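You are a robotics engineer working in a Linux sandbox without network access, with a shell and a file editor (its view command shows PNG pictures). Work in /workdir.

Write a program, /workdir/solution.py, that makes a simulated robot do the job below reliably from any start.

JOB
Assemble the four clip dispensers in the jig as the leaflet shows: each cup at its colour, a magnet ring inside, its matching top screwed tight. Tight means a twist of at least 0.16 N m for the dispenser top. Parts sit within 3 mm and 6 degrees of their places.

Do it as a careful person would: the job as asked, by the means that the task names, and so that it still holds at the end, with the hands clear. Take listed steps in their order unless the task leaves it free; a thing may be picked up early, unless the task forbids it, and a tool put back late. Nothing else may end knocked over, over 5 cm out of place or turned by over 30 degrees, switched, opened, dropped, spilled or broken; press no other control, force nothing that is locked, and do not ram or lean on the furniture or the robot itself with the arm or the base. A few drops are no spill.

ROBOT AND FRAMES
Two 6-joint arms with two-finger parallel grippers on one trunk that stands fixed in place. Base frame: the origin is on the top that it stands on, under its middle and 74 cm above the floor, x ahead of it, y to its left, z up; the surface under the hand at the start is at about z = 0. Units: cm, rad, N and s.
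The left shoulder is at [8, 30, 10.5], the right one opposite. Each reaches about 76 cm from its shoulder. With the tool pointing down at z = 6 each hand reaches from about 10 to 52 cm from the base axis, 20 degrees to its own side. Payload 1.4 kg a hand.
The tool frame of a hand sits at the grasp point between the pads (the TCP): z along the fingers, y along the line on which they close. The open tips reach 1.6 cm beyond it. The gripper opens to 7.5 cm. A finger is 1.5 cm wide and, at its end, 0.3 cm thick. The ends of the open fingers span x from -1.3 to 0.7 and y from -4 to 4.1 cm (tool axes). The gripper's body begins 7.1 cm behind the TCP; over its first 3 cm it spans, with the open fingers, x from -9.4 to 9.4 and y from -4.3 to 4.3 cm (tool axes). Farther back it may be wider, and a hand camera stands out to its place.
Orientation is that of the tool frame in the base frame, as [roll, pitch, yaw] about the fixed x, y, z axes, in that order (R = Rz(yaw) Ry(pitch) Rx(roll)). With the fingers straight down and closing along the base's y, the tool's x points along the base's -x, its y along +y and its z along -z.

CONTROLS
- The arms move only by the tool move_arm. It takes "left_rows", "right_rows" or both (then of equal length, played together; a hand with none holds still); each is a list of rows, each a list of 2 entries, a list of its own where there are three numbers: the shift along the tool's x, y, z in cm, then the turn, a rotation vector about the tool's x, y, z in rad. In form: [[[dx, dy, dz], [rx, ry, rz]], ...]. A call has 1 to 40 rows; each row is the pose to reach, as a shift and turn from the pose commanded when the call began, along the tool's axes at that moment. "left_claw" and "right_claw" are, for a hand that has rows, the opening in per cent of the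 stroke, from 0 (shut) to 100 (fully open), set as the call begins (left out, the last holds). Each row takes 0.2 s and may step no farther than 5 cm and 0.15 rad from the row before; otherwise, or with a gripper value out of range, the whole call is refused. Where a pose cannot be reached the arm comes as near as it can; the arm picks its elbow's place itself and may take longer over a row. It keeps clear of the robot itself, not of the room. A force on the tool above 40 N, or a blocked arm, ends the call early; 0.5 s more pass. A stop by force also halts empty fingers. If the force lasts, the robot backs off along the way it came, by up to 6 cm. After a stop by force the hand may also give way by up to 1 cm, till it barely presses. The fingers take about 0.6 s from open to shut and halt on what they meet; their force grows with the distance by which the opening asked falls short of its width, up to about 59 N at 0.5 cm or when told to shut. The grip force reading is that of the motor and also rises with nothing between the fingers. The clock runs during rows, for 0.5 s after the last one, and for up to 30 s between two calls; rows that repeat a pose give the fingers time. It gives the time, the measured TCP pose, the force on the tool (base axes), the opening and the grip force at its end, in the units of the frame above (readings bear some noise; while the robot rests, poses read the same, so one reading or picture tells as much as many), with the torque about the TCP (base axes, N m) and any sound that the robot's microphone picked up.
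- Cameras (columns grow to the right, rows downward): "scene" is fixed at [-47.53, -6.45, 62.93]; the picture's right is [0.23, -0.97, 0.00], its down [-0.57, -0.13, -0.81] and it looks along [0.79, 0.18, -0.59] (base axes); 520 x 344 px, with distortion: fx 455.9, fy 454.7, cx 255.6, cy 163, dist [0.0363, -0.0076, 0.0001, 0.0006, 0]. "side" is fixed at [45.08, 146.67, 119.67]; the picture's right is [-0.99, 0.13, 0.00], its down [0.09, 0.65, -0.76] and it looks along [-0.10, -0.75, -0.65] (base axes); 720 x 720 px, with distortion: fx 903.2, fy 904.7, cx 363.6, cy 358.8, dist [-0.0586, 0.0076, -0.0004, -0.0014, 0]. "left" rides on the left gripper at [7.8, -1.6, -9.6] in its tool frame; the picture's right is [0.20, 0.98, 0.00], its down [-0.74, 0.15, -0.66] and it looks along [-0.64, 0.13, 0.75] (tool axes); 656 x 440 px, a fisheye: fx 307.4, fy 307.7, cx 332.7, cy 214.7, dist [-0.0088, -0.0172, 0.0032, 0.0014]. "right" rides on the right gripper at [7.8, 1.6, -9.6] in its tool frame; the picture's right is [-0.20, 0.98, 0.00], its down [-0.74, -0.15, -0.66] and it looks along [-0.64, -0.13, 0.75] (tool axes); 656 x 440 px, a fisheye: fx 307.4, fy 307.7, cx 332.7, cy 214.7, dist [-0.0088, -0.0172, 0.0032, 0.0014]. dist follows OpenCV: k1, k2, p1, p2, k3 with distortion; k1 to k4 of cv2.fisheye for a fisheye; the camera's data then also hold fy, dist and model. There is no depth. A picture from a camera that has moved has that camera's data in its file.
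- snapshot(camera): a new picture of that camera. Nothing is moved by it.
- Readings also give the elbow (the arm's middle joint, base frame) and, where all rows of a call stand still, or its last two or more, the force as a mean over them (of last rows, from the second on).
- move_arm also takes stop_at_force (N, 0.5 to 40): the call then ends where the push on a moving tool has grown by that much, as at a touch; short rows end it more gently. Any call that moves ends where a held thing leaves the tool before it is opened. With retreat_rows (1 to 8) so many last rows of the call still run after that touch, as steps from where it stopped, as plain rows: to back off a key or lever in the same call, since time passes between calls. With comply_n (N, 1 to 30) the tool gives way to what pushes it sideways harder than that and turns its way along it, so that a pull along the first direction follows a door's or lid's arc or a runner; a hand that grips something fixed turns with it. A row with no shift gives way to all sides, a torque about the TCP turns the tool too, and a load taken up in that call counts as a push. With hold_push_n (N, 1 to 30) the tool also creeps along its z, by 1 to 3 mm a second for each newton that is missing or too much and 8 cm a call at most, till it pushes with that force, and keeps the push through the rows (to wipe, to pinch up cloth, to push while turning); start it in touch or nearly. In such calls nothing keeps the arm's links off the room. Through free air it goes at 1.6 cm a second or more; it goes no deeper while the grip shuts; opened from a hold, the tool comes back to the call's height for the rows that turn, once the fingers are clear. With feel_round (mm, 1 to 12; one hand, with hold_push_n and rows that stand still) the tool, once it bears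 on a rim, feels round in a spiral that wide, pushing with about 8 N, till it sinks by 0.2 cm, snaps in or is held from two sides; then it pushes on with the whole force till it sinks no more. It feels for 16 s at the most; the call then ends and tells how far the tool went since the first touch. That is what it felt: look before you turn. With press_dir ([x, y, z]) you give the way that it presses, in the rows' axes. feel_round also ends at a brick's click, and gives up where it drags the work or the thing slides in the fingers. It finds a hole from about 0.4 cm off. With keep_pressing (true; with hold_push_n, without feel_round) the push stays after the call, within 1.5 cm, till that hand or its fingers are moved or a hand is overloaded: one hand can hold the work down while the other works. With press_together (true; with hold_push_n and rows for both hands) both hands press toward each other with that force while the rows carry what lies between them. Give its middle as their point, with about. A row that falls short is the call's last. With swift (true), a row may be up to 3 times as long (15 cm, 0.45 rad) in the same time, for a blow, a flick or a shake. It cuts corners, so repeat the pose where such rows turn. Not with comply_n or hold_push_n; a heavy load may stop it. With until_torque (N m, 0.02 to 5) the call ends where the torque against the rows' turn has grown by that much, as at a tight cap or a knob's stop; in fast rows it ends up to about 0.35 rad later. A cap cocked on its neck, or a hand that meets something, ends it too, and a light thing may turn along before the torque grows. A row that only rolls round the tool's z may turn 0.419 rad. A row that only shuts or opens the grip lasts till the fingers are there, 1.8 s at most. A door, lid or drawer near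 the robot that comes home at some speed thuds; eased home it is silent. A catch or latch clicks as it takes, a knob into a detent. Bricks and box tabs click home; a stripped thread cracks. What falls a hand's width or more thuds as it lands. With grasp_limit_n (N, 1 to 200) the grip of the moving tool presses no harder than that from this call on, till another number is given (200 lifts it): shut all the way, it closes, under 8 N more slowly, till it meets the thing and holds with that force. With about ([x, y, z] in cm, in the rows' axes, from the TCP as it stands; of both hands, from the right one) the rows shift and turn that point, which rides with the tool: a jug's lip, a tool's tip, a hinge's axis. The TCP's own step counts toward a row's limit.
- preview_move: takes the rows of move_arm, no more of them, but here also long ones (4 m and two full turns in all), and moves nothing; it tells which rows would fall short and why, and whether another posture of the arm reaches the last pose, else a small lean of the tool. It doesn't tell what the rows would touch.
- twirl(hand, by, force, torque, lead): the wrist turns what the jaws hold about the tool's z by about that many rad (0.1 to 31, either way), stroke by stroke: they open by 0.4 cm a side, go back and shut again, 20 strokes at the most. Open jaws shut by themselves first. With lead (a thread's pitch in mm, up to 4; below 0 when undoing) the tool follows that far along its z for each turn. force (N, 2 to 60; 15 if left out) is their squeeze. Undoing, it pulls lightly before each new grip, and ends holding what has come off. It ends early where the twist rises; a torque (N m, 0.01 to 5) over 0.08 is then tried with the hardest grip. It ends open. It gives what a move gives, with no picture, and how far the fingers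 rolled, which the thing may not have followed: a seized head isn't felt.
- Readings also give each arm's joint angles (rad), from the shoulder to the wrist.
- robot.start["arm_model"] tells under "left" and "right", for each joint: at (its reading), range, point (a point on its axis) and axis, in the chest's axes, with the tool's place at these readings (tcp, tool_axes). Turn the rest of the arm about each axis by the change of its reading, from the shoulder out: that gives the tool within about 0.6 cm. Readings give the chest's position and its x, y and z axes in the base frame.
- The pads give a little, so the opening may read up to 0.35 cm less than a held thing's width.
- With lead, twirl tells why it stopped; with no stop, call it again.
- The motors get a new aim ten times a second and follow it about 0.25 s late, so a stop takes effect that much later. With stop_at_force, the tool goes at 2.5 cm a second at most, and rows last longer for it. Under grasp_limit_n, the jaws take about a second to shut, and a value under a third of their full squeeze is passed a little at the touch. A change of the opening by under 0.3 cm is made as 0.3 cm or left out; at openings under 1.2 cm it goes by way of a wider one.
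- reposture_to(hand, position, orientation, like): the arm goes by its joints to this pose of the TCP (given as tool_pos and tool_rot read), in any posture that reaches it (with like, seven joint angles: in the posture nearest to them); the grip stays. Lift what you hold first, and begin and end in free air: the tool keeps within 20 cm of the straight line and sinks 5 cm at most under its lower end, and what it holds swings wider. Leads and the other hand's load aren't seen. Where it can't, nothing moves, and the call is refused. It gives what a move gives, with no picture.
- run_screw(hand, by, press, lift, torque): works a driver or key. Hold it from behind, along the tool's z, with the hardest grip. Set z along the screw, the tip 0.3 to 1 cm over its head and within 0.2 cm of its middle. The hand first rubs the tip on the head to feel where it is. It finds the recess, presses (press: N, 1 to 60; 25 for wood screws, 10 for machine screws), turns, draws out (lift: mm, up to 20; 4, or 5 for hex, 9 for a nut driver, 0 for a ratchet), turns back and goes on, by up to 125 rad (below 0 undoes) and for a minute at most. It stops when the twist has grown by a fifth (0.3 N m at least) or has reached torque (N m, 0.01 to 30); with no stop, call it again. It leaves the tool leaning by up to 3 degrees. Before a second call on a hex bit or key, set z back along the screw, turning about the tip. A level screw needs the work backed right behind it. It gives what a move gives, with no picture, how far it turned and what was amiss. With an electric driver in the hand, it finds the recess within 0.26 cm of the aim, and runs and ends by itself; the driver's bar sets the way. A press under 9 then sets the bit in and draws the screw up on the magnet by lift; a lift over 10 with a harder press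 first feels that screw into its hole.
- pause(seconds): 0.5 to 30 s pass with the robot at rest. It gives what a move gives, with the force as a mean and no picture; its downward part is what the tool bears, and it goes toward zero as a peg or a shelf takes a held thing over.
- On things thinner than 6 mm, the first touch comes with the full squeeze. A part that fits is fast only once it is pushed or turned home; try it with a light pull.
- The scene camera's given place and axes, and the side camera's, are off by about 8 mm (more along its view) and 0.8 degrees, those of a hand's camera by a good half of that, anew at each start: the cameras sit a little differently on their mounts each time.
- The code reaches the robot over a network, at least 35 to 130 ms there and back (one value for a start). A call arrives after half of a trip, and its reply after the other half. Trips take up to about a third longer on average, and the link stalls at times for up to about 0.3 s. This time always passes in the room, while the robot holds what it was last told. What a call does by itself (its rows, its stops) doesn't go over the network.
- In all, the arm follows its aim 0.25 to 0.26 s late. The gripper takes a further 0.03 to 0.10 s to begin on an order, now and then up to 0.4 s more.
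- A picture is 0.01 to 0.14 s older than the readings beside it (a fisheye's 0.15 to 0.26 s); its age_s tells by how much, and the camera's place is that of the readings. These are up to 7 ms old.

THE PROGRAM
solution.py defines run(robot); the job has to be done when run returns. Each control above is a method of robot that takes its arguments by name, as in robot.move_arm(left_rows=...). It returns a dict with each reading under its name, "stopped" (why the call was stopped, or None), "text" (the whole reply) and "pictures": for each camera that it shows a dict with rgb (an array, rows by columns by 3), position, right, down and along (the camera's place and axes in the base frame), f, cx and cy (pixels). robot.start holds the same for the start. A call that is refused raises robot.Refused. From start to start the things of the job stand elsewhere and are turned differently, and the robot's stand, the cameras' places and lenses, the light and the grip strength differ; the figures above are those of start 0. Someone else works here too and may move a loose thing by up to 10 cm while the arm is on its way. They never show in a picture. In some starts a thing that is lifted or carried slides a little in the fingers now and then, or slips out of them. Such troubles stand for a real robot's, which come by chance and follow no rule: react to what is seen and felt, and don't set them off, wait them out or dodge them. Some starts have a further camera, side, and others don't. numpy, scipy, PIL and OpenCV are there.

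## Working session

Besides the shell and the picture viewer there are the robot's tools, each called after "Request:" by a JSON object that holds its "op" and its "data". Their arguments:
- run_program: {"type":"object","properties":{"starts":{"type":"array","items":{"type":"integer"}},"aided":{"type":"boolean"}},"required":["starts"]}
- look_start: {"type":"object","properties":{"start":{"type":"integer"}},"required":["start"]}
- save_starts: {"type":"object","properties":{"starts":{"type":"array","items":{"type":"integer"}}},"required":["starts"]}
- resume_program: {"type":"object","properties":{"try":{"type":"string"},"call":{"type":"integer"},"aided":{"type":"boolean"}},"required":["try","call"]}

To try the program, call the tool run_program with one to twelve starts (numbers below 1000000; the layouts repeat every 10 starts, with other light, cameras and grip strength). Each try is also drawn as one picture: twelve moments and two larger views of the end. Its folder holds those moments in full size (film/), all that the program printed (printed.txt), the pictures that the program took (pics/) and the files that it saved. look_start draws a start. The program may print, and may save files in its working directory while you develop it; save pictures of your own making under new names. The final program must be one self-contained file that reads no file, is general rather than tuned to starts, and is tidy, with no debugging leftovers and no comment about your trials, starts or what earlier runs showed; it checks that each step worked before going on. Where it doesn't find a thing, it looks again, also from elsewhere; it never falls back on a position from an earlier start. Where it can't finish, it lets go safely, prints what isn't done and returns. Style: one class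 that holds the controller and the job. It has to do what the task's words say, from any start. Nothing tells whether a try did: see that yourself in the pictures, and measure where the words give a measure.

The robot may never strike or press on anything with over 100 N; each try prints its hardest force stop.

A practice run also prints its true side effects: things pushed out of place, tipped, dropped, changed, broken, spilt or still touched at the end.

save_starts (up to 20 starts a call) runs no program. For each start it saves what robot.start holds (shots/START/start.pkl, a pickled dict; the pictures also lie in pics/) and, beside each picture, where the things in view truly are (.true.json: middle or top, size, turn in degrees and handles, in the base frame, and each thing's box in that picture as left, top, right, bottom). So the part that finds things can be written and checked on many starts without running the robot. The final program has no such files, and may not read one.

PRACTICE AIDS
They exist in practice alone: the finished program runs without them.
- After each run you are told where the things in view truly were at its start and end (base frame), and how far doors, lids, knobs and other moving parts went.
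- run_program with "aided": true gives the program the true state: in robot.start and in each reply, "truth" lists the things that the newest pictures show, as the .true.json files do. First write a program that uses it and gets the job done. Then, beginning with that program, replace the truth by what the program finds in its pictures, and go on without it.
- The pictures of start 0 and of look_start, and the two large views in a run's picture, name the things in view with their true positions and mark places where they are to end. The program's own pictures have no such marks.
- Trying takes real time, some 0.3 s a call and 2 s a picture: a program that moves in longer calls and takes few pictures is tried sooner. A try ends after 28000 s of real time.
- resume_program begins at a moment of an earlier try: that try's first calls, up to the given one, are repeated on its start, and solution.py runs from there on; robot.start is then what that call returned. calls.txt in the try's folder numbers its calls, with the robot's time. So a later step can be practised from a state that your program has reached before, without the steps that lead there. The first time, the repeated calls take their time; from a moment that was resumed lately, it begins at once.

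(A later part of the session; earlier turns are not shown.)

```bash
cd /workdir && sed -n 300,580p src/b_ctrl.py
```

```text
        return view

    def adopt(self, hand, view, tool):
        """Take a fitted tool pose as the truth about this arm's readings."""
        read, links = chain(hand, view.angles, np.eye(4))
        view.tool, hand.skew = tool, inv(links[5]) @ tool @ inv(read) @ links[5]

    def calibrate_mount(self, hand, views):
        """Shift the camera on the hand so that the fingertips appear where they are seen."""
        pictures = [self.robot.start["pictures"][hand.name]] + [view.picture for view in views]
        lines = sight_lines(pictures[0], hand.mount, find_fingertips(pictures))
        span = STROKE + 2 * FINGERTIP[1]
        depths = np.linalg.lstsq(np.c_[-lines[0], lines[1]], (0, span, 0), rcond=None)[0]
        position = np.array([FINGERTIP[0], 0, FINGERTIP[2]]) - depths @ lines / 2
        trace('mount', position)  #D
        if norm(position - hand.mount[:3, 3]) > 2.5:
            return False
        hand.mount[:3, 3] = position
        return True

    def locate_jig(self, hand, view):
        """Find the jig by its labels and, from it, how far off this arm's readings are."""
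        labels = find_labels(view)
        if labels is None:
            return False
        order, pixels = zip(*labels)
        places = on_level(view.picture, view.tool @ view.mount, pixels, PLATE_TOP)
        along = places[0] - places[-1]
        seen = upright(*places.mean(axis=0)[:2], 0, np.arctan2(along[1], along[0])) @ pose((0, -LABEL_Y, 0))
        jig = Record(outline=jig_outline(order), doubt=np.array([3, 3, 1e-3, 1e-4, 1e-4, 0.2]))
        doubt = np.array([0.1, 0.1, 0.5, 0.05, 0.05, 0.005])
        spots = [(x, LABEL_Y, PLATE_TOP) for x in POCKETS]

        def gaps(steps):
            frame, tool = nudged(seen, steps[6:] * jig.doubt), nudged(view.tool, steps[:6] * doubt)
            return np.r_[(project(view.picture, tool @ view.mount, carried(frame, spots)) - pixels).ravel(), steps]

        steps = least_squares(gaps, np.zeros(12)).x
        jig.pose = nudged(seen, steps[6:] * jig.doubt)
        rough = altered(view, tool=nudged(view.tool, steps[:6] * doubt))
        tool = fit_outlines(rough, [jig], doubt, (9, 6, 4, 2.5, 2.5))
        if jig.match < 0.55:
            return False
        self.order = order
        self.jig = altered(jig, pose=upright(*jig.pose[:2, 3], 0, yaw_of(jig.pose)), doubt=FIXED)
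        self.adopt(hand, view, tool)
        hand.trusted = hand.skew
        return True

    def relocate(self, hand, view):
        """Find how far off an arm's readings are by trying many tilts against the known things."""
        trials = []
        for turn in product((-0.12, -0.06, 0, 0.06, 0.12), (-0.12, -0.06, 0, 0.06, 0.12), [0]):
            rough = altered(view, tool=view.tool @ view.mount @ pose(turn=turn) @ inv(view.mount))
            bodies = [self.exposed(rough, body) for body in [self.jig] + self.nearby(view)]
            tool = fit_outlines(rough, bodies, LOST, (14, 9, 5, 3, 2.5), view.tool)
            trials.append((sum(body.hits for body in bodies), bodies[0], tool))
        _, jig, tool = max(trials, key=lambda trial: trial[0])
        trace('relocate', jig.hits, jig.match, difference(tool, view.tool) * DEG, sorted(t[0] for t in trials)[-8:])  #D
        if jig.hits < 60 or jig.match < 0.7:
            return False
        self.adopt(hand, view, tool)
        hand.trusted = hand.skew
        return True

    def square_up(self, hand, views):
        """Shift and turn the jig so that the hand's places, as seen from it, agree with the readings."""
        seen, read = (np.array([tool[:2, 3] @ (1, 1j) for tool in tools]) for tools in
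                      ([view.tool for view in views], [forward(hand, view.angles) for view in views]))
        turn = np.angle(np.vdot(seen - seen.mean(), read - read.mean()))
        shift = read.mean() - seen.mean() * np.exp(1j * turn)
        change = upright(shift.real, shift.imag, 0, turn)
        self.jig.pose = change @ self.jig.pose
        return change

    def exposed(self, view, body):
        """The body with those samples of its outline that neither the jig nor another part hides."""
        points = carried(body.pose, body.outline.points)
        lines = (view.tool @ view.mount)[:3, 3] - points
        lines /= norm(lines, axis=1, keepdims=True)
        probes = np.concatenate([points + lines * distance for distance in (0.6, 1, 1.5, 2.2, 3.2, 4.5, 6, 8)])
        gaps = [jig_distance(self.jig.pose, probes)]
        gaps += [part_distance(part, probes) for part in self.parts() if apart(part.pose, body.pose) > 1]
        return altered(body, outline=portion(body.outline, np.reshape(gaps, (-1, len(points))).min(axis=0) > 0.15))

    def register(self, hand, view):
        """Fit the camera to the jig and to the known parts together; they follow the fit.

        Only a good view of the jig changes what the next fit expects, so errors do not add up.
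        """
        parts = self.nearby(view)
        jig, *trials = (self.exposed(view, body) for body in [self.jig] + parts)
        expected = forward(hand, view.angles, hand.trusted)
        self.adopt(hand, view, fit_outlines(view, [jig] + trials, DRIFT, (14, 9, 5, 3, 2.5), expected))
        view.jig = jig
        if jig.hits > 80 and jig.match > 0.75:
            hand.trusted = hand.skew
        for part in self.parts():
            part.seen = False
        for part, trial in zip(parts, trials):
            part.seen = trial.hits > np.clip(0.45 * trial.visible, 14, 30)
            part.stat = f"{trial.hits}/{trial.match:.2f}"  #D
            if trial.share > 0.3 and trial.visible > 20:
                part.trust = trial.match
            if trial.share > 0.3 and part.seen:
                part.pose = trial.pose

    def watch_load(self, hand, view):
        """Measure how the held part sits in the fingers, and mask it for the other fits."""
        load, trials = hand.held, []
        if not self.spans(hand, load):
            raise Trouble(f"the {load.kind} has left the fingers")
        for slide in np.arange(0, 3, 0.6):
            trials.append(altered(load, pose=pose(-slide * view.tool[2, :3] * (1, 0, 1)) @ load.pose, doubt=IN_HAND))
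            fit_outlines(altered(view, tool=np.eye(4)), trials[-1:], FIXED, (16, 10, 6, 4, 2.5, 2.5))
            if trials[-1].match > 0.65:
                break
        best = max(trials, key=lambda trial: trial.hits)
        trace('  load', best.hits, best.match, difference(best.pose, load.pose) * DEG, len(trials))  #D
        load.seen = best.match > 0.55
        if load.seen:
            # Distance is poorly seen, so it may change only as much as the part has moved in the picture.
            step, ray = (best.pose[:3, 3] - start[:3, 3] for start in (load.pose, hand.mount))
            ray /= norm(ray)
            limit = 1.5 * max(norm(np.cross(step, ray)) - 0.05, 0)
            load.pose = pose(ray * (np.clip(step @ ray, -limit, limit) - step @ ray)) @ best.pose
        view.hidden = covered(view.hidden, view.picture, view.mount, [carried(load.pose, load.outline.points)])

    def look(self, hand):
        view = self.prepare(hand, self.snapshot(hand))
        if hand.held:
            self.watch_load(hand, view)
        before = view.tool  #D
        self.register(hand, view)
        if view.jig.visible > 80 and view.jig.match < 0.7 and self.relocate(hand, view):
            self.register(hand, view)
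        trace('  look', f'{view.jig.hits}/{view.jig.match:.2f}', " ".join([p.kind[0] + p.tint[0] + p.stat for p in self.parts() if p.seen][:3]), difference(view.tool, before) * DEG)  #D
        if hand.held: trace('     held', hand.held.pose[:3, 3], vs_truth(self, view.tool @ hand.held.pose, hand.held.kind))  #D
        return view

    def in_sight(self, view, point):
        """Whether nothing known stands between the camera and a part around this point."""
        line = np.linspace(point, (view.tool @ view.mount)[:3, 3], 50)
        gaps = [board_distance(self.board, line) - 0.5, jig_distance(self.jig.pose, line)]
        return np.min(gaps + [part_distance(part, line) for part in self.parts()
                              if apart(part.pose, pose(point)) > 2.5]) > 0

    def standing_parts(self, view, kind, tint):
        """Parts of this kind and tint that stand upright on the table."""
        camera = view.tool @ view.mount
        for x, y in candidates(view, kind, tint, camera[:2, 3] + 12 * camera[:2, 2], 26):
            if jig_distance(self.jig.pose, [(x, y, 0)]) < 0 or not self.in_sight(view, (x, y, HEIGHT[kind])):
                continue
            trials = [new_part(kind, tint, upright(x, y, 0, yaw))
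                      for yaw in (np.arange(4) * np.pi / 8 if kind == "cup" else [0])]
            for trial in trials:
                fit_outlines(view, [trial], FIXED, (5, 3, 2.5))
            yield max(trials, key=lambda trial: trial.hits)

    def fallen_parts(self, view, kind, tint):
        """Parts of this kind and tint that rest on something in whatever pose a fall has left them."""
        stats, pixels = cv2.connectedComponentsWithStats(view.masks[tint] & (1 - view.hidden))[2:]
        for pixel in pixels[1:][stats[1:, cv2.CC_STAT_AREA] > 250]:
            for part in fallen_candidates(view, kind, tint, pixel):
                trial = self.exposed(view, part)
                fit_outlines(view, [trial], FIXED, (6, 4, 2.5, 2.5))
                points = carried(trial.pose, part.outline.points)
                gaps = [points[:, 2], jig_distance(self.jig.pose, points), board_distance(self.board, points)]
                gaps += [part_distance(other, points) for other in self.parts() if not alike(other, trial)]
                trial.gap = np.min(gaps)  #D
                if (abs(np.min(gaps)) < 0.8 and trial.hits > 25 and self.in_sight(view, middle_of(trial))
                        and not any(alike(other, trial) for other in self.placed.values())):
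                    yield altered(trial, outline=part.outline)

    def detect(self, view, kind, tint):
        """All loose parts of this kind and tint in this view, the surest first."""
        trials = list(self.standing_parts(view, kind, tint))
        if (kind, tint) in self.fallen:
            trials += self.fallen_parts(view, kind, tint)
        found = [altered(part, trust=part.match, doubt=0.3 * part.doubt) for part in trials
                 if part.match > 0.55 and part.share > 0.5 and part.hits > 20]
        found.sort(key=lambda part: -part.hits * part.match * (0.85 if part.propped else 1))
        eye = (view.tool @ view.mount)[:3, 3]
        return [part for k, part in enumerate(found) if not any(in_line(part, other, eye) for other in found[:k])]

    def unplaced(self, kind, tint):
        """How many parts of this kind and tint have to lie on the table."""
        away = list(self.placed.values()) + [hand.held for hand in (self.left, self.right) if hand.held]
        return (4 if kind == "ring" else 1) - sum((part.kind, part.tint) == (kind, tint) for part in away)

    def lying(self, kind, tint):
        return [part for part in self.loose if (part.kind, part.tint) == (kind, tint)]

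    def forget(self, part):
        self.loose = [other for other in self.loose if other is not part]

    def scan(self, view):
        """Search a view for loose parts. A part at a new place replaces the least trusted record."""
        self.loose = [part for k, part in enumerate(self.loose)
                      if not any(alike(part, other) for other in self.loose[:k])]
        for kind, tint in PARTS:
            count = self.unplaced(kind, tint)
            for part in self.detect(view, kind, tint)[:count] if count else []:
                known = self.lying(kind, tint)
                same = [other for other in known if alike(other, part)]
                if not same: trace('  new', kind, tint, part.pose[:2, 3], deg(yaw_of(part.pose)), 'z', part.pose[2, 3], 'lean', deg(lean_of(part.pose)), part.hits, part.match, [(k.pose[:2, 3].round().tolist(), round(k.trust, 2)) for k in known if len(known) >= count])  #D
                if same or len(known) >= count:
                    old = min(same or known, key=lambda other: other.trust + other.seen)
                    if part.trust < old.trust - 0.1 and (old.seen or not same):
                        continue
                    self.forget(old)
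                self.loose.append(part)

    def survey(self):
        """Look round with the left hand for the jig, the leaflet and the parts."""
        hand, views = self.left, []
        for lookout in LOOKOUTS["left"]:
            if self.jig and len(views) > 3:
                break
            self.travel(hand, tool_pose(*lookout), STROKE)
            views.append(self.snapshot(hand))
            # Each new background shows the fingertips better, so the calibration is made anew.
            if len(views) > 1 and self.calibrate_mount(hand, views):
                if any(self.locate_jig(hand, self.prepare(hand, view)) for view in views):
                    for view in views:
                        self.register(hand, self.prepare(hand, view))
                    self.board = find_board(views, self.jig.pose)
        if not self.jig:
            raise Trouble("the jig is not to be seen")
        for view in views:
            self.register(hand, self.prepare(hand, view))
        change = self.square_up(hand, [view for view in views if view.jig.hits > 100])
        for view in sorted(views, key=lambda view: view.jig.hits):
            self.adopt(hand, view, change @ view.tool)
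        self.board = find_board(views, self.jig.pose)
        trace('jig', self.jig.pose[:2, 3], deg(yaw_of(self.jig.pose)), [v.jig.hits for v in views], 'board', self.board[:2, 3], deg(yaw_of(self.board)))  #D
        for view in views:
            self.scan(view)
        hand.trusted, hand.ready = hand.skew, True

    def enlist_right(self):
        """Calibrate the right hand against the jig, and look at its side of the table."""
        hand, views = self.right, []
        self.make_way_for(hand)
        self.park(hand)
        for lookout in LOOKOUTS["right"]:
            self.travel(hand, tool_pose(*lookout), STROKE)
            views.append(self.snapshot(hand))
            if len(views) > 2 and self.calibrate_mount(hand, views):
                hand.ready = self.relocate(hand, self.prepare(hand, views[-1]))
            if hand.ready:
                for view in reversed(views):
                    self.register(hand, self.prepare(hand, view))
                    self.scan(view)
                return

    def search(self, kind, tints):
        """Look round till one more loose part of this kind is seen, first where one went missing."""
        def count():
            return sum(len(self.lying(kind, tint)) for tint in tints)

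        known = count()
        places = [(hand, tool_pose(*lookout)) for hand in (self.left, self.right) if hand.ready
                  for lookout in LOOKOUTS[hand.name]]
        if self.missed_at is not None:
            hand = self.right if self.right.ready and self.missed_at[1, 3] < -8 else self.left
            places.sort(key=lambda place: apart(place[1] @ pose((-5, 0, 0)), self.missed_at))
            places[:0] = [(hand, tool_pose(carried(upright(*self.missed_at[:2, 3], 13, yaw), (-6, 0, 0)), yaw))
                          for yaw in self.bearing(hand, self.missed_at) + np.array([0, -0.9, 0.9])]
        for hand, place in places:
            with suppress(Trouble):
                self.make_way_for(hand)
                self.travel(hand, place, STROKE)
                self.scan(self.look(hand))
            if count() > known:
                return
        self.fallen.update(product([kind], tints))
        self.patience -= 7
        raise Trouble(f"a {kind} is nowhere to be seen")
```

```bash
cd /workdir && sed -n 1,300p src/c_job.py
```

```text
    # ------------------------------------------------------------------------ fine motion

    def correction(self, hand, goal, joints, twist):
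        """Turns of these joints alone that best take the tool to the goal, and the error left."""
        tool, jacobian = jacobian_of(hand, hand.angles, hand.skew)
        error, steps = difference(goal, tool), np.zeros(6)
        weights = np.array([1, 1, 1, 1, 1, twist])
        steps[joints] = np.linalg.lstsq(jacobian[:, joints] * weights[:, None], error * weights, rcond=None)[0]
        return steps, error - jacobian @ steps

    def hover(self, hand, goal, gap):
        """The pose from which the shoulder alone lowers the tool by gap into the goal."""
        angles = self.posture(hand, goal, hand.angles)
        if angles is None:
            raise Trouble(f"the {hand.name} arm does not reach")
        angles[SHOULDER] += gap / jacobian_of(hand, angles, hand.skew)[1][2, SHOULDER]
        return forward(hand, angles, hand.skew)

    def line_up(self, hand, sight, gap, tolerance):
        """Come to hover gap over the pose that sight() measures, and trim with the wrist."""
        goal = sight()
        for attempt in range(10):
            steps, rest = self.correction(hand, goal, [SHOULDER] + WRIST, 3)
            miss = self.correction(hand, goal, [SHOULDER], 0)[1]
            height = self.tool(hand)[2, 3] - goal[2, 3]
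            trace(' line_up', attempt, 'miss', miss * DEG, 'h', height, 'rest tilt', deg(norm(rest[3:5])), deg(steps))  #D
            if norm(rest[3:5]) > 0.035 or norm(miss[:2]) > 0.9 or not 0.3 * gap < height < gap + 0.5:
                self.move(hand, self.hover(hand, goal, gap), 1.0)
            elif norm(miss[:2]) > tolerance * (1 + attempt / 8) or abs(miss[5]) > 0.02:
                steps[SHOULDER] = 0
                self.trim(hand, np.where(abs(steps) > 0.0015, steps, 0))
            else:
                return goal
            goal = sight()
        raise Trouble(f"the {hand.name} hand does not line up")

    def sink(self, hand, height, relax=True):
        """Lower the tool to this height by the shoulder alone."""
        tool, jacobian = jacobian_of(hand, hand.angles, hand.skew)
        step = np.eye(6)[SHOULDER] * (height - tool[2, 3]) / jacobian[2, SHOULDER]
        self.follow(hand, [hand.angles + share * step for share in eased(abs(height - tool[2, 3]), 0.4)], relax)

    # ------------------------------------------------------------------------ picking

    def grasp_pose(self, part, yaw, tilt):
        """The tool's pose for taking a part, as near to this yaw and tilt as its shape and its support allow."""
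        wish = inv(part.pose) @ tool_pose((0, 0, 0), yaw, tilt)
        yaw = yaw_of(wish)
        if part.kind == "cup":
            yaw -= wrapped(yaw - np.pi / 4 * (part.hold == "corners"), np.pi / 2)
        x, z = PAD_POINT[part.hold]
        tool = part.pose @ tool_pose(GRIP_HEIGHT[part.hold] * UP, yaw, slant_of(inv(wish))) @ pose((-x, 0, -z))
        floor = POCKET_FLOOR + MOUTH if part.kind == "ring" and part.pose[2, 3] > RING_SEAT else 0
        lowest = carried(tool, np.vstack(finger_points(open_for(part))))[:, 2].min()
        return raised(tool, max(0, floor + 0.15 - lowest))

    def room_at(self, hand, tool, width, ignore):
        """The clearance at a pose and on the way down to it; -inf where the arm does not reach."""
        room, angles = np.inf, None
        for distance in (0, 2, 5):
            angles = (self.leaning if distance > 2 else self.posture)(hand, backed(tool, distance), angles)
            if angles is None:
                return -np.inf
            room = min(room, self.clearance(hand, angles, width, ignore))
        return room

    def grasps(self, hand, part, tilts):
        """Ways to take a part, each with a cost for its slant and twist, relays and like ones that failed."""
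        bearing = self.bearing(hand, part.pose)
        # What has fallen onto the jig is in the way of the work, so it is taken first.
        urgency = 30 if jig_distance(self.jig.pose, [middle_of(part) * (1, 1, 0)])[0] < 1 else 0
        holds = [part.kind] + (FAR_HOLDS if part.kind == "cup" and lean_of(part.pose) < 0.1 else [])
        for hold, twist, tilt in product(holds, np.radians(np.arange(-105, 106, 15)), tilts):
            held = altered(part, hold=hold)
            tool = self.grasp_pose(held, bearing + twist, tilt)
            if abs(wrapped(yaw_of(tool) - bearing - twist)) > np.radians(7.5):
                continue
            slant = slant_of(inv(tool) @ part.pose)
            relays = (hand is self.right or abs(slant - WORK_TILT) > 0.07) + 2 * np.sum(abs(slant) > SLANT_STAGES)
            gaps = [difference(tool, other) for name, other in self.tried if name == hand.name]
            cost = (3 * abs(slant - WORK_TILT) + 0.5 * abs(twist) + 6 * abs(tool[2, 1]) + RELAY_COST * relays
                    + sum(np.exp(-(norm(gap[:3]) / 3) ** 2 - (norm(gap[3:]) / 0.4) ** 2) for gap in gaps))
            yield Record(hand=hand, part=part, hold=hold, opening=open_for(held), tool=tool, yaw=yaw_of(tool),
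                         tilt=tilt, cost=cost + FAR_COST * (hold in FAR_HOLDS) - urgency)

    def best_grasp(self, hands, parts, tilts):
        """The grasp that has the most room at the least cost, or None."""
        best = None
        pairs = [(hand, part) for hand, part in product(hands, parts) if hand.side * part.pose[1, 3] > -25]
        for grasp in sorted((grasp for pair in pairs for grasp in self.grasps(*pair, tilts)),
                            key=lambda grasp: grasp.cost):
            if best and best.cost <= grasp.cost:
                break
            grasp.room = self.room_at(grasp.hand, grasp.tool, grasp.opening, grasp.part.pose)
            grasp.cost += 4 * max(1.2 - grasp.room, 0)
            if grasp.room > 0.1 and not (best and best.cost <= grasp.cost):
                grasp.cost += 5 * self.barred(grasp.hand, grasp.tool)
                best = best if best and best.cost <= grasp.cost else grasp
        return best

    def close_on(self, hand, part, yaw, tilt):
        """With the open fingers around a part: line them up, lower them and shut them."""
        def sight():
            self.look(hand)
            if not part.seen:
                raise Trouble(f"the {part.kind} is not between the fingers")
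            return self.grasp_pose(part, yaw, tilt)

        goal = self.line_up(hand, sight, 0.8, 0.3 if part.hold == "cup" else 0.17)
        for _ in range(3):
            self.sink(hand, goal[2, 3])
            goal = sight()
            trace(' at grasp', difference(goal, self.tool(hand)) * DEG)  #D
            if abs(self.tool(hand)[2, 3] - goal[2, 3]) < (0.4 if part.hold == "cup" else 0.2):
                break
        self.shut(hand, part)

    def shut(self, hand, part):
        self.grip(hand, 0, grasp_limit_n=GRIP_FORCE[part.kind])
        trace(' closed', hand.width, self.reply[hand.name + '_gripper_force'])  #D
        if not self.spans(hand, part):
            self.grip(hand, open_for(part))
            raise Trouble(f"the fingers missed the {part.kind}")

    def spans(self, hand, part):
        return abs(hand.width - GRIP_WIDTH[part.hold] + 0.1) < 0.45

    def seat_in_hand(self, hand, part):
        """The pose in the tool's frame of a part that the fingers have just centred."""
        seat = inv(self.tool(hand)) @ part.pose
        seat[1, 3] = 0
        turn = yaw_of(inv(seat))
        return seat @ upright(0, 0, 0, turn - (wrapped(turn, np.pi / 2) if part.hold == "corners" else 0))

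    def take_up(self, hand, part):
        """Lift the gripped part a little and see how it sits."""
        self.forget(part)
        hand.held = altered(new_part(part.kind, part.tint, self.seat_in_hand(hand, part)), hold=part.hold)
        self.move(hand, backed(self.tool(hand), 1.6))
        self.look(hand)

    def pick(self, parts):
        """Take that one of these parts which is easiest to take, or else a part that hems them in."""
        hands = [hand for hand in (self.left, self.right) if hand.ready]
        neighbours = [other for other in self.loose
                      if other.kind != parts[0].kind and norm(middle_of(other) - middle_of(parts[0])) < 7.5]
        grasp = self.best_grasp(hands, parts, RELAY_TILTS) or self.best_grasp(hands, neighbours, RELAY_TILTS)
        if grasp is None:
            self.missed_at = parts[0].pose
            self.forget(parts[0])
            raise Trouble(f"no {parts[0].kind} can be reached")
        hand, part, yaw, tilt = grasp.hand, grasp.part, grasp.yaw, grasp.tilt
        trace('PICK', hand.name, part.kind, part.tint, part.pose[:2, 3], 'yaw', deg(grasp.yaw), 'tilt', deg(grasp.tilt), 'room', grasp.room, 'cost', grasp.cost, grasp.hold)  #D
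        self.missed_at = part.pose
        self.tried.append((hand.name, grasp.tool))
        self.make_way_for(hand)
        self.travel(hand, backed(grasp.tool, 5), grasp.opening)
        self.scan(self.look(hand))
        found = [other for other in self.loose if other.seen and alike(other, part)
                 and other.pose[:3, 2] @ part.pose[:3, 2] > 0.95]
        if not found:
            self.forget(part)
            raise Trouble(f"the {part.kind} is no longer where it was")
        part = found[0]
        part.hold = grasp.hold
        if lean_of(part.pose) > 0.1 or part.hold in FAR_HOLDS:
            # From close by, too little of such a part is seen to tell how it is turned.
            part.doubt = np.r_[part.doubt[:3], FIXED[3:]]
        goal = self.grasp_pose(part, yaw, tilt)
        if self.room_at(hand, goal, open_for(part), part.pose) < min(grasp.room, 0.8) - 0.4:
            raise Trouble(f"something is in the way of the {part.kind}")
        self.move(hand, self.hover(hand, goal, 0.8))
        self.close_on(hand, part, yaw, tilt)
        self.take_up(hand, part)
        self.tried.clear()

    def let_go(self, hand):
        """Open the fingers a little and draw them back; returns the part, at its pose."""
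        part, tool = hand.held, self.tool(hand)
        self.grip(hand, open_for(part))
        part.pose, hand.held = tool @ part.pose, None
        self.move(hand, backed(self.tool(hand), 4.5))
        return part

    # ------------------------------------------------------------------------ carrying

    def room_on_table(self, places):
        """How far these places on the table are from all that stands on it."""
        return np.min([part_distance(part, places) for part in self.parts()]
                      + [jig_distance(self.jig.pose, places), board_distance(self.board, places),
                         trunk_distance(places) - 4], axis=0)

    def detour(self, hand, goal):
        """Places to pass on the way to the goal so that the load is mostly over bare table."""
        places = np.mgrid[:70, -50:70, :1].reshape(3, -1).T
        x, y, _ = carried(inv(self.jig.pose), places).T
        risk = np.clip((RADIUS[hand.held.kind] + 2.5 - self.room_on_table(places)) / 2, 0, 1)
        risk = np.maximum(risk, (y < 0) & (abs(x) < 22) | (y > BRINK_Y)).reshape(70, -1)

        def risk_at(spots):
            return map_coordinates(risk, [spots.real, spots.imag + 50], order=1, cval=1)

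        # The arm swings about its shoulder, so legs are straight in the logarithm of the place.
        shoulder = hand.points[0] @ (1, 1j, 0)
        ends = np.array([frame[:2, 3] @ (1, 1j) for frame in (self.tool(hand) @ hand.held.pose, goal)])
        nodes = np.add.outer(np.log(np.arange(20, 45, 2.5)), 1j * hand.side * np.arange(-1.7, 1, 0.09)).ravel()
        nodes = np.r_[np.log(ends - shoulder), nodes[risk_at(shoulder + np.exp(nodes)) < 0.2]]
        legs = shoulder + np.exp(np.linspace(nodes[:, None], nodes, 24))
        costs = (abs(np.diff(legs, axis=0)) * (0.06 + risk_at((legs[1:] + legs[:-1]) / 2))).sum(axis=0)
        before = dijkstra(costs + 0.8, indices=0, return_predecessors=True)[1]
        way = [before[1]]
        while way[0] != 0:
            way.insert(0, before[way[0]])
        return [(spot.real, spot.imag) for spot in shoulder + np.exp(nodes[way[1:]])]

    def carry_toward(self, hand, goal):
        """Bring the held part near the goal, low and over bare table, where a fall does no harm."""
        for x, y in self.detour(hand, goal):
            turn = self.bearing(hand, upright(x, y, 0)) - self.bearing(hand, goal)
            for height in (2.8, 4.8, 6.8, 8.8):
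                tool = upright(x, y, height, turn) @ pose(-goal[:3, 3]) @ goal @ inv(hand.held.pose)
                angles = self.leaning(hand, tool)
                if angles is not None and self.clearance(hand, angles, hand.width) > 1.5:
                    trace(' via', x, y, height)  #D
                    self.travel(hand, tool)
                    self.look(hand)
                    break

    def spots(self, hand, lean):
        """Near places where the hand can leave its part at this lean, each with the room that it has there."""
        part, here = hand.held, self.tool(hand) @ hand.held.pose
        places = carried(self.jig.pose, [(x, y, 0) for x in range(-32, 31, 2) for y in range(-8, 23, 2)])
        room = self.room_on_table(places)
        handy = abs(norm(places[:, :2] - self.left.points[0, :2], axis=1) - 31) < 11
        order = np.argsort(norm(places - here[:3, 3], axis=1) + 6 * np.maximum(6.5 - room, 0))
        for place, twist in product(places[order[((room > 3.5) & handy)[order]]],
                                    (0, wrapped(yaw_of(here) - self.bearing(hand, here)), -np.pi / 2, np.pi / 2)):
            spot = upright(*place, self.bearing(hand, pose(place)) + twist)
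            tool = raised(tipped(part.kind, spot, lean), 0.5) @ inv(part.pose)
            gap = self.room_at(hand, tool, open_for(part), None)
            if gap > 0:
                yield spot, gap

    def free_spot(self, hand):
        """A pose to leave the held part in, as upright as may be and easy to take again, and how it settles."""
        part, slant = hand.held, slant_of(hand.held.pose)
        for lean in np.copysign(RELEASE_LEANS, slant):
            best, least = None, np.inf
            for spot, gap in islice(self.spots(hand, lean), 40 if abs(slant - lean) < 1.1 else 0):
                settled = new_part(part.kind, part.tint, tipped(part.kind, spot, lean - wrapped(lean, np.pi / 2)))
                grasp = self.best_grasp([altered(self.left, held=None)], [settled],
                                        [WORK_TILT] if abs(lean) < 1 else RELAY_TILTS)
                if grasp and grasp.cost + 4 * max(1 - gap, 0) < least:
                    best, least = (tipped(part.kind, spot, lean), settled), grasp.cost + 4 * max(1 - gap, 0)
                if least < 0.8:
                    break
            if best:
                return best
        raise Trouble(f"there is no free place for the {part.kind}")

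    def set_down(self, hand):
        """Leave the held part on the table, where the left hand can take it better."""
        spot, settled = self.free_spot(hand)
        trace('SET DOWN', spot[:2, 3], deg(yaw_of(spot)), 'lean', deg(lean_of(spot)), 'slant', deg(slant_of(hand.held.pose)))  #D
        self.carry_toward(hand, spot)
        self.travel(hand, raised(spot, 1.5) @ inv(hand.held.pose))
        self.look(hand)
        self.move(hand, raised(spot, -0.25) @ inv(hand.held.pose), 0.5)
        trace(' down', difference(self.tool(hand) @ hand.held.pose, spot) * DEG)  #D
        shift = difference(self.let_go(hand).pose, spot) * (1, 1, 0, 0, 0, 1)
        self.loose.append(altered(settled, pose=nudged(settled.pose, shift),
                                  doubt=settled.doubt if lean_of(spot) < 1 else TUMBLED))
        self.look(hand)

    def suits_jig(self, hand):
        """Whether the held part sits in the fingers as its assembly needs."""
        part = hand.held
        due = inv(self.grasp_pose(altered(part, pose=np.eye(4)), 0, WORK_TILT))
        middle = GRIP_HEIGHT[part.kind] * UP
        across, _, depth = carried(part.pose, middle) - carried(due, middle)
        tilt = np.arccos(np.clip(part.pose[:3, 2] @ due[:3, 2], -1, 1))
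        if abs(across) > 0.3 or abs(depth) > 0.3 or tilt > 0.06: trace(' suits', across, depth, deg(tilt))  #D
        return (hand is self.left and part.seen and part.hold == part.kind and tilt < 0.1
                and abs(across) < 0.8 and abs(depth) < DEPTH_PLAY[part.kind])

    def check_load(self, hand):
        if not self.suits_jig(hand):
            raise Trouble(f"the {hand.held.kind} has slid in the fingers")

    # ------------------------------------------------------------------------ assembling

    def pocket(self, slot):
        return self.jig.pose @ upright(POCKETS[slot], 0, POCKET_FLOOR, -np.pi / 2)

    def over_cup(self, slot, height, yaw):
        return upright(*self.placed["cup", slot].pose[:2, 3], POCKET_FLOOR + height, yaw)

    def bring_over(self, hand, seat, height, twists):
        """Carry the held part over its seat, at the first twist that leaves the arm room; returns its yaw."""
```

```bash
cd /workdir && sed -n 300,600p src/c_job.py
```

```text
        """Carry the held part over its seat, at the first twist that leaves the arm room; returns its yaw."""
        def cost(index):
            angles = self.posture(hand, seat @ upright(0, 0, height, twists[index]) @ inv(hand.held.pose))
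            return np.inf if angles is None else index + 4 * max(1.5 - self.clearance(hand, angles, hand.width), 0)

        twist = twists[min(range(len(twists)), key=cost)]
        trace('OVER', hand.held.kind, hand.held.tint, deg(twist))  #D
        goal = seat @ upright(0, 0, height, twist)
        self.carry_toward(hand, goal)
        self.check_load(hand)
        hand.held.tries += 1
        self.travel(hand, goal @ inv(hand.held.pose))
        return yaw_of(seat) + twist

    def lower_into(self, hand, entry, depth, tolerance, relax=True):
        """Line the held part up with the pose that entry() gives, and lower it by depth."""
        def sight():
            if self.look(hand).jig.match < 0.6:
                raise Trouble("the jig is not seen clearly")
            self.check_load(hand)
            return raised(entry(), -0.1) @ inv(hand.held.pose)

        goal = self.line_up(hand, sight, 0.65, tolerance)
        self.sink(hand, goal[2, 3] - depth, relax)

    def load_height(self, hand):
        """How high above the pockets' floors the held part's underside is seen."""
        self.look(hand)
        trace(' load at', (self.tool(hand) @ hand.held.pose)[:3, 3], deg(lean_of(self.tool(hand) @ hand.held.pose)), self.reply[hand.name + '_wrist_force'])  #D
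        return (self.tool(hand) @ hand.held.pose)[2, 3] - POCKET_FLOOR

    def insert_cup(self, hand):
        slot, depth = self.order.index(hand.held.tint), POCKET_RIM - POCKET_FLOOR
        yaw = self.bring_over(hand, self.pocket(slot), depth + 2, np.radians([0, 90, -90]))
        seat = upright(*self.pocket(slot)[:3, 3], yaw)
        self.lower_into(hand, lambda: raised(seat, depth), depth + 0.1, 0.08)
        hand.held.outline = neck_outline(hand.held.tint)
        if self.load_height(hand) > 0.55:
            raise Trouble("the cup rests on the pocket's rim")
        cup = self.placed["cup", slot] = altered(self.let_go(hand), pose=seat, doubt=IN_POCKET)
        self.look(hand)
        trace(' placed', cup.seen, cup.stat, difference(cup.pose, seat) * DEG)  #D
        if not cup.seen or apart(cup.pose, seat) > 0.3:
            self.lose(self.placed.pop(("cup", slot)), seat)
            raise Trouble("the cup does not stand in its pocket")
        self.done.add(("cup", slot))

    def insert_ring(self, hand, slot):
        mouth = self.over_cup(slot, MOUTH, yaw_of(self.pocket(slot)))
        yaw = self.bring_over(hand, mouth, 2.2, np.radians([0, -25, 25, -50, 50]))
        self.lower_into(hand, lambda: self.over_cup(slot, MOUTH, yaw), MOUTH - RING_SEAT + 0.15, 0.07)
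        if self.load_height(hand) > MOUTH - 0.05:
            raise Trouble("the ring rests on the cup's rim")
        self.let_go(hand)
        self.placed["ring", slot] = altered(new_part("ring", "black", self.over_cup(slot, RING_SEAT, 0)),
                                            outline=eye_outline(30), doubt=ON_CUP)
        self.check_ring(hand, slot)

    def check_ring(self, hand, slot):
        """See that the ring lies level in the cup's mouth."""
        cup, ring = self.placed["cup", slot], self.placed["ring", slot]
        cup.outline = band_outline(cup.tint)
        view = self.look(hand)
        trial = altered(ring, pose=self.over_cup(slot, RING_SEAT, 0), doubt=ON_CUP + (0, 0, 0, 0.2, 0.2, 0))
        fit_outlines(view, [trial], FIXED, (8, 5, 3, 2.5))
        trace(' ring', trial.hits, trial.match, difference(trial.pose, self.over_cup(slot, RING_SEAT, 0)) * DEG)  #D
        if trial.match < 0.5 or lean_of(trial.pose) > 0.05:
            cup.outline = neck_outline(cup.tint)
            self.lose(self.placed.pop(("ring", slot)), trial.pose)
            raise Trouble("the ring does not lie level in the cup")
        self.done.add(("ring", slot))

    # ------------------------------------------------------------------------ screwing

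    def seat_top(self, hand):
        slot = self.order.index(hand.held.tint)
        mouth = self.over_cup(slot, MOUTH, yaw_of(self.pocket(slot)))
        yaw = self.bring_over(hand, mouth, 2.6, np.radians([35, 15, -5, -25, -45]))
        self.lower_into(hand, lambda: self.over_cup(slot, MOUTH + 0.3, yaw), 1.5, 0.07, relax=False)
        if self.load_height(hand) > TOP_LOOSE + 0.3:
            raise Trouble("the top rests on the cup's rim")
        seat, hand.held = hand.held.pose, None
        self.note_top(slot)
        self.screw(hand, slot, seat)

    def note_top(self, slot):
        self.placed["top", slot] = altered(new_part("top", self.order[slot], self.over_cup(slot, TOP_LOOSE, 0)),
                                           doubt=ON_CUP, turned=0.0)

    def landed(self, part):
        """Whether this is a top that has fallen squarely onto its cup, which would come along if it were lifted."""
        return (part.kind == "top" and lean_of(part.pose) < 0.1
                and apart(part.pose, self.pocket(self.order.index(part.tint))) < 0.7)

    def orbit(self, hand, start, centre, way, brisk=np.inf):
        """Postures that turn the tool from start about the vertical through centre, and their whole turn.

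        They go as far as there is room, and slowly beyond the turn brisk.
        """
        def posture(turn, seed):
            return self.leaning(hand, pose(centre[:3, 3], turn * UP) @ pose(-centre[:3, 3]) @ start, seed)

        angles, span = hand.angles, 0.0
        while span < 4:
            angles = posture(way * (span + 0.06), angles)
            if angles is None or way * angles[5] > ROLL_RANGE or self.clearance(hand, angles, hand.width, centre) < 1:
                break
            span += 0.06
        path, brisk = [hand.angles], np.clip(brisk, 0, span)
        for turn in np.r_[brisk * eased(brisk, 0.11), np.arange(brisk, span, 0.035)]:
            path.append(posture(way * turn, path[-1]))
        return path[1:], span

    def twist(self, hand):
        """The torque with which the gripped top resists being screwed on."""
        return self.reply[hand.name + "_ft_torque"][2]

    def stroke(self, hand, slot, seat):
        """Turn the gripped top on as far as the wrist goes; True if it has met resistance."""
        top = self.placed["top", slot]
        pressed = self.over_cup(slot, top.pose[2, 3] - POCKET_FLOOR - PRESS, yaw_of(self.tool(hand) @ seat))
        aims = self.aims_along(hand, self.orbit(hand, pressed @ inv(seat), pressed, -1, BRISK_TURN - top.turned)[0])
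        for first in range(0, len(aims), 10):
            # The torque stop watches the turn of a call's first row, so that row is a plain roll.
            free = self.play(hand, [hand.aim - 0.015 * ROLL] + aims[first:first + 10], until_torque=SEAT_TORQUE)
            trace('  wind', deg(hand.angles[5]), free, 'T', self.reply['left_ft_torque'], -self.tool(hand)[:3, 2] @ self.reply['left_ft_torque'], self.reply['left_wrist_force'], hand.width)  #D
            if not free or self.twist(hand) > 2 * SEAT_TORQUE:
                return True
        return False

    def tighten(self, hand, slot, seat):
        """Wind the command on beyond the seated top; True once the twist is well above what is asked."""
        here = self.tool(hand) @ seat
        for turn in np.arange(0.07, 0.45, 0.025):
            goal = self.over_cup(slot, here[2, 3] - POCKET_FLOOR - PRESS / 2, yaw_of(here) - turn)
            angles = self.leaning(hand, goal @ inv(seat), hand.angles)
            if angles is None or -angles[5] > ROLL_RANGE + 0.2 or (turn > 0.15 and self.twist(hand) < 0.1):
                break
            self.play(hand, [(hand.aim + angles) / 2, angles, angles])
            trace(' tighten', deg(turn), deg(wrapped(yaw_of(here) - yaw_of(self.tool(hand) @ seat))), self.reply['left_ft_torque'], -self.tool(hand)[:3, 2] @ self.reply['left_ft_torque'], self.reply.get('sound'))  #D
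            if self.twist(hand) > TIGHT_TORQUE:
                return True
        return False

    def regrip(self, hand, slot):
        """Turn the open fingers back around the top and grip it anew; returns its pose in the tool's frame."""
        top = self.placed["top", slot]
        top.pose = self.over_cup(slot, top.pose[2, 3] - POCKET_FLOOR, 0)
        start = self.grasp_pose(top, yaw_of(self.tool(hand)), WORK_TILT)
        path, span = self.orbit(hand, start, top.pose, 1)
        self.follow(hand, path)
        yaw = yaw_of(start) + span
        for _ in range(4):
            self.look(hand)
            if not top.seen:
                raise Trouble("the top is not between the fingers")
            goal = self.grasp_pose(top, yaw, WORK_TILT)
            error = difference(goal, self.tool(hand))
            trace(' regrip', top.stat, top.pose[:3, 3] - self.over_cup(slot, 0, 0)[:3, 3], error * DEG, vs_truth(self, top.pose, 'top'))  #D
            if abs(error[2]) > 0.35 or norm(error[3:5]) > 0.05:
                self.move(hand, goal, 1.0)
            elif norm(error[:2]) > 0.25:
                self.trim(hand, self.correction(hand, goal, WRIST, 3)[0])
            else:
                break
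        self.shut(hand, top)
        return self.seat_in_hand(hand, top)

    def screw(self, hand, slot, seat):
        """Screw the gripped top down stroke by stroke, tighten it and leave it."""
        top, tight = self.placed["top", slot], False
        for _ in range(8):
            yaw = yaw_of(self.tool(hand))
            tight = self.stroke(hand, slot, seat) and self.tighten(hand, slot, seat)
            top.turned += (yaw - yaw_of(self.tool(hand)) + 1) % (2 * np.pi) - 1
            top.pose[2, 3] = POCKET_FLOOR + max(TOP_LOOSE - 0.064 * top.turned, TOP_TIGHT)
            trace(' stroke turned', deg(top.turned), tight, hand.width, vs_truth(self, top.pose, 'top'))  #D
            self.play(hand, [hand.angles] * 2)
            self.grip(hand, open_for(top))
            if tight or top.turned > MOST_TURN:
                break
            seat = self.regrip(hand, slot)
        self.move(hand, backed(self.tool(hand), 4))
        self.look(hand)
        trace(' top', tight, deg(top.turned), top.seen, top.stat, top.pose[:3, 3] - self.over_cup(slot, 0, 0)[:3, 3], vs_truth(self, top.pose, 'top'))  #D
        if not tight or top.turned < LEAST_TURN:
            raise Trouble("the top does not screw down")
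        self.done.add(("top", slot))

    def resume_top(self, hand, slot):
        """Grip a top that is on its cup but not yet tight, and go on screwing."""
        top, yaw = self.placed["top", slot], yaw_of(self.pocket(slot)) + 0.5
        self.make_way_for(hand)
        self.travel(hand, backed(self.grasp_pose(top, yaw, WORK_TILT), 4), open_for(top))
        self.look(hand)
        self.move(hand, self.hover(hand, self.grasp_pose(top, yaw, WORK_TILT), 0.8))
        self.close_on(hand, top, yaw, WORK_TILT)
        self.screw(hand, slot, self.seat_in_hand(hand, top))

    # ------------------------------------------------------------------------ the job

    def open_steps(self):
        """What is left to do as (kind, slot), in the leaflet's order."""
        return [step for step in product(("cup", "ring", "top"), range(4)) if step not in self.done]

    def advance(self):
        """Take the one next action that the state of the work calls for."""
        hand, kind = self.left, self.open_steps()[0][0]
        slots = [slot for other, slot in self.open_steps() if other == kind]
        begun = [slot for slot in slots if (kind, slot) in self.placed]
        tints = ["black"] + [self.order[slot] for slot in slots]
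        parts = [part for part in self.loose if part.kind == kind and part.tint in tints]
        if self.right.held:
            self.set_down(self.right)
        elif hand.held and (hand.held.kind != kind or hand.held.tries >= TRIES_PER_HOLD or not self.suits_jig(hand)):
            self.set_down(hand)
        elif hand.held and kind == "cup":
            self.insert_cup(hand)
        elif hand.held and kind == "ring":
            self.insert_ring(hand, slots[0])
        elif hand.held:
            self.seat_top(hand)
        elif self.dropped:
            part, self.dropped = self.dropped, None
            if len(self.lying(part.kind, part.tint)) < self.unplaced(part.kind, part.tint):
                self.search(part.kind, [part.tint])
        elif any(map(self.landed, parts)):
            part = next(filter(self.landed, parts))
            self.forget(part)
            self.note_top(self.order.index(part.tint))
        elif begun:
            self.resume_top(hand, begun[0])
        elif parts:
            self.pick(parts)
        else:
            self.search(kind, tints)

    def lose(self, part, place):
        """Note that a part has got away near this place, and may now lie anyhow."""
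        self.fallen.add((part.kind, part.tint))
        self.dropped, self.missed_at = part, place

    def recover(self, hand):
        """After a trouble, find out whether the load is still there and draw back from the work."""
        self.anchor(hand)
        if hand.held and not self.spans(hand, hand.held):
            self.lose(hand.held, self.tool(hand))
            hand.held = None
        if hand.held:
            hand.held.outline = part_outline(hand.held.kind, hand.held.tint)
            away = raised(self.tool(hand), 2)
        else:
            self.grip(hand, max(hand.width, 6.4))
            away = backed(self.tool(hand), 4)
        if self.tool(hand)[2, 3] < 6 or self.clearance(hand, hand.angles, hand.width) < 1.5:
            self.move(hand, away)
            self.anchor(hand)
        self.scan(self.look(hand))

    def attempt(self, action):
        """Run an action; if it fails, bring each arm that is at work into a known state."""
        try:
            action()
        except self.setbacks as trouble:
            trace('TROUBLE', trouble)  #D
            self.trouble = str(trouble)
            for hand in (self.right, self.left):
                if hand.ready and not self.resting(hand):
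                    with suppress(*self.setbacks):
                        self.recover(hand)

    def work(self):
        while self.open_steps() and self.patience > 0:
            mark(self)  #D
            count = len(self.done)
            self.attempt(self.advance)
            self.patience = PATIENCE if len(self.done) > count else self.patience - 1

    def leave(self):
        """Put down whatever is still held and take both hands clear."""
        for hand in (self.right, self.left):
            for _ in range(3):
                if hand.held:
                    self.attempt(lambda: self.set_down(hand))
            self.attempt(lambda: self.park(hand))

    def run(self):
        for hand in (self.left, self.right):
            self.anchor(hand)
        self.attempt(self.survey)
        if self.left.ready:
            self.attempt(self.enlist_right)
            self.work()
        self.leave()
        trace('END', self.open_steps())  #D
        if self.open_steps():
            print(f"Stopped because {self.trouble}. Not done:",
                  ", ".join(f"the {self.order[slot]} dispenser's {kind}" for kind, slot in self.open_steps()))
        else:
            print("All four dispensers are assembled.")
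```

```bash
cd /workdir && cat t97.py; echo ------; cat t96.py; echo -----; cat t95.py; echo ----; cat off.py; cat lint.py; ls runs | tail -30; ls shots | head -50
```

```text
from off import *
run='035_start237'; log=load(run); V={v.n:v for v in views_of(log,'left')}
j=state(run,366); h=j.left; ims=[]
for n in (368,370):
    v=j.prepare(h,V[n]); j.register(h,v); p=[p for p in j.loose if p.tint=='green'][0]; print(p.stat)
    c=project(v.picture,v.tool@v.mount,middle_of(p)).astype(int); box=(c[0]-65,c[1]-65,c[0]+65,c[1]+65)
    a=draw_fit(v,v.tool@v.mount,p,box,sc=4)
    m=cv2.resize(v.masks['green'][box[1]:box[3],box[0]:box[2]]*255,None,fx=4,fy=4,interpolation=0)
    s=cv2.resize(np.clip(v.slopes['green'][box[1]:box[3],box[0]:box[2]]*4+60,0,255).astype(np.uint8),None,fx=4,fy=4,interpolation=0)
    ims.append(np.hstack([a,np.dstack([m]*3),np.dstack([s]*3)]))
cv2.imwrite('v/a.png',np.vstack(ims)[...,::-1])
------
from off import *
run='035_start237'; log=load(run); V={v.n:v for v in views_of(log,'left')}
ims=[V[n].picture['rgb'] for n in (368,370)]
cv2.imwrite('v/a.png',np.hstack(ims)[...,::-1])
-----
from off import *
for run in sorted(glob.glob('runs/034_start*')):
    run=run[5:]; rp=Replay(run,0); rp.start={**rp.start,'pictures':{k:{**p,'rgb':rgb_of(p)} for k,p in rp.start['pictures'].items()}}
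    j=DispenserJob(rp); t0=time.process_time()
    for h in (j.left,j.right): j.anchor(h)
    j.survey(); print(run,round(time.process_time()-t0,1),[l[2:] for l in TR if 'mount' in l or ' jig' in l],len(j.loose))
----
import pickle, sys, time, glob, numpy as np, cv2
exec(''.join(open('/workdir/src/'+f).read() for f in ('a_head.py','b_ctrl.py','c_job.py','dev.py')))
from geo import save
class Fake:
    def __init__(s,start): s.start=start; s.Refused=KeyError
def rgb_of(p): return p['rgb'] if p['rgb'].ndim==3 else cv2.imdecode(p['rgb'],1)
def views_of(log,name,n0=0):
    V=[]; last=log[0][2]
    for i,(n,kw,r) in enumerate(log):
        if n=='snapshot':
            if kw['camera']==name: V.append(Record(picture={**r['pictures'][name],'rgb':rgb_of(r['pictures'][name])},angles=np.array(last[name+'_joint angles'])[JOINTS],width=last[name+'_gripper_width'],n=i+n0,truth=r.get('truth')))
        elif 't' in r and name+'_joint angles' in r: last=r
    return V
def folder(run): return sorted(glob.glob(f'/workdir/runs/{run}*'))[0]
def load(run): return pickle.load(open(folder(run)+'/log.pkl','rb'))
def state(run,n):
    j=DispenserJob.__new__(DispenserJob); vars(j).update(pickle.loads(pickle.load(open(folder(run)+'/states.pkl','rb'))[n])); return j
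TRUEJIG=upright(36.77,9.89,0,np.radians(45))
def draw_fit(v,camera,body,box,sc=5,gam=0.7):
    x0,y0,x1,y1=box; im=v.picture['rgb'][y0:y1,x0:x1].astype(float); im=np.clip((im/255.)**gam*255,0,255)
    im[v.hidden[y0:y1,x0:x1]>0]*=0.7; im=cv2.resize(im.astype(np.uint8),None,fx=sc,fy=sc,interpolation=cv2.INTER_CUBIC)
    o=body.outline; toward=(inv(body.pose)@camera)[:3,3]-o.points; a_,b_=(toward*o.sides).sum(1),(toward*o.faces).sum(1); sil=(a_*b_<0)&(abs(a_*b_)>=o.depth*(toward[:,:2]**2).sum(1))
    e=find_edges(v,camera,body.pose,o,2.5)
    for a in project(v.picture,camera,carried(body.pose,o.points[sil])): cv2.circle(im,tuple(((a-(x0,y0)+.5)*sc).astype(int)),2,(0,255,255),-1)
    for b in e.pixels: cv2.circle(im,tuple(((b-(x0,y0)+.5)*sc).astype(int)),2,(255,0,255),-1)
    return im
class Replay:
    def __init__(s,run,n):
        s.log=load(run); s.n0=s.log[0][1].get('n0',0); s.n=n; s.start=s.log[0][2]; s.truth=None; REC[0]=s; TR.clear(); s.Refused=ValueError
    def __getattr__(s,name):
        def call(**kw):
            s.n+=1
            if s.n-s.n0>=len(s.log): raise EOFError('end')
            nm,_,r=s.log[s.n-s.n0]
            if nm!=name: raise EOFError(f'diverged at {s.n}: {name} vs {nm}')
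            if nm=='snapshot': r={**r,'pictures':{k:{**p,'rgb':rgb_of(p)} for k,p in r['pictures'].items()}}; s.truth=r.get('truth')
            return r
        return call
def replay(run,n):
    j=fresh(state(run,n)); j.robot=Replay(run,n); return j
_state=state
def state(run,n):
    j=_state(run,n)
    for k,v in dict(fallen=set(),dropped=None,patience=24,setbacks=(Trouble,)).items(): vars(j).setdefault(k,v)
    for h in (j.left,j.right):
        if not hasattr(h,'parked'): h.parked=j.hull(altered(h,held=None),j.leaning(h,tool_pose(*RESTS[h.name])),STROKE)
    return j
_state2=state
def state(run,n):
    j=_state2(run,n)
    for p in j.parts()+[h.held for h in (j.left,j.right) if h.held]: vars(p).setdefault('hold',p.kind)
    return j
import ast,re,collections,builtins
src=open('solution.py').read(); t=ast.parse(src)
for i,l in enumerate(src.split('\n'),1):
    if len(l)>118: print('long',i,len(l))
    if l!=l.rstrip(): print('trail',i)
names=collections.Counter(n.id for n in ast.walk(t) if isinstance(n,ast.Name) and isinstance(n.ctx,ast.Load)); attrs=collections.Counter(n.attr for n in ast.walk(t) if isinstance(n,ast.Attribute) and isinstance(n.ctx,ast.Load))
top=set()
for n in t.body:
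    if isinstance(n,(ast.FunctionDef,ast.ClassDef)): top.add(n.name)
    elif isinstance(n,ast.Assign): top|={x.id for x in ast.walk(n) if isinstance(x,ast.Name) and isinstance(x.ctx,ast.Store)}
    elif isinstance(n,(ast.Import,ast.ImportFrom)): top|={(a.asname or a.name) for a in n.names}
print('unused top',[n for n in top if not names[n] and n!='run'])
C=[n for n in t.body if isinstance(n,ast.ClassDef)][-1]
print('unused methods',[f.name for f in C.body if isinstance(f,ast.FunctionDef) and not attrs[f.name] and f.name!='__init__'])
st={n.attr for n in ast.walk(t) if isinstance(n,ast.Attribute) and isinstance(n.ctx,ast.Store)}|{k.arg for n in ast.walk(t) if isinstance(n,ast.Call) and getattr(n.func,'id','') in('Record','altered') for k in n.keywords if k.arg}
print('unread attrs',[a for a in st if not attrs[a]])
for f in [n for n in t.body if isinstance(n,ast.FunctionDef)]+[n for n in C.body if isinstance(n,ast.FunctionDef)]:
    S={n.id for n in ast.walk(f) if isinstance(n,ast.Name) and isinstance(n.ctx,ast.Store)}|{a.arg for n in ast.walk(f) if isinstance(n,ast.arguments) for a in n.args+[x for x in (n.vararg,n.kwarg) if x]}|{n.name for n in ast.walk(f) if isinstance(n,(ast.FunctionDef,ast.ExceptHandler)) and n is not f and n.name}
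    Ld={n.id for n in ast.walk(f) if isinstance(n,ast.Name) and isinstance(n.ctx,ast.Load)}
    u=S-Ld-{'_','self'}; d=Ld-S-top-set(dir(builtins))
    if u or d: print(f.name,'unused',u,'undefined',d)
print(len(src.split('\n')),'lines')
033_start206
033_start207
033_start208
033_start209
033_start211
033_start215
034_start209
034_start220
034_start221
034_start222
034_start223
034_start224
034_start226
034_start227
034_start228
034_start229
034_start239
034_start249
035_start209
035_start229
035_start230
035_start231
035_start232
035_start233
035_start235
035_start237
035_start238
035_start239
035_start259
035_start269
0
1
10
11
12
13
14
15
16
17
18
19
2
3
4
5
6
7
8
9
```

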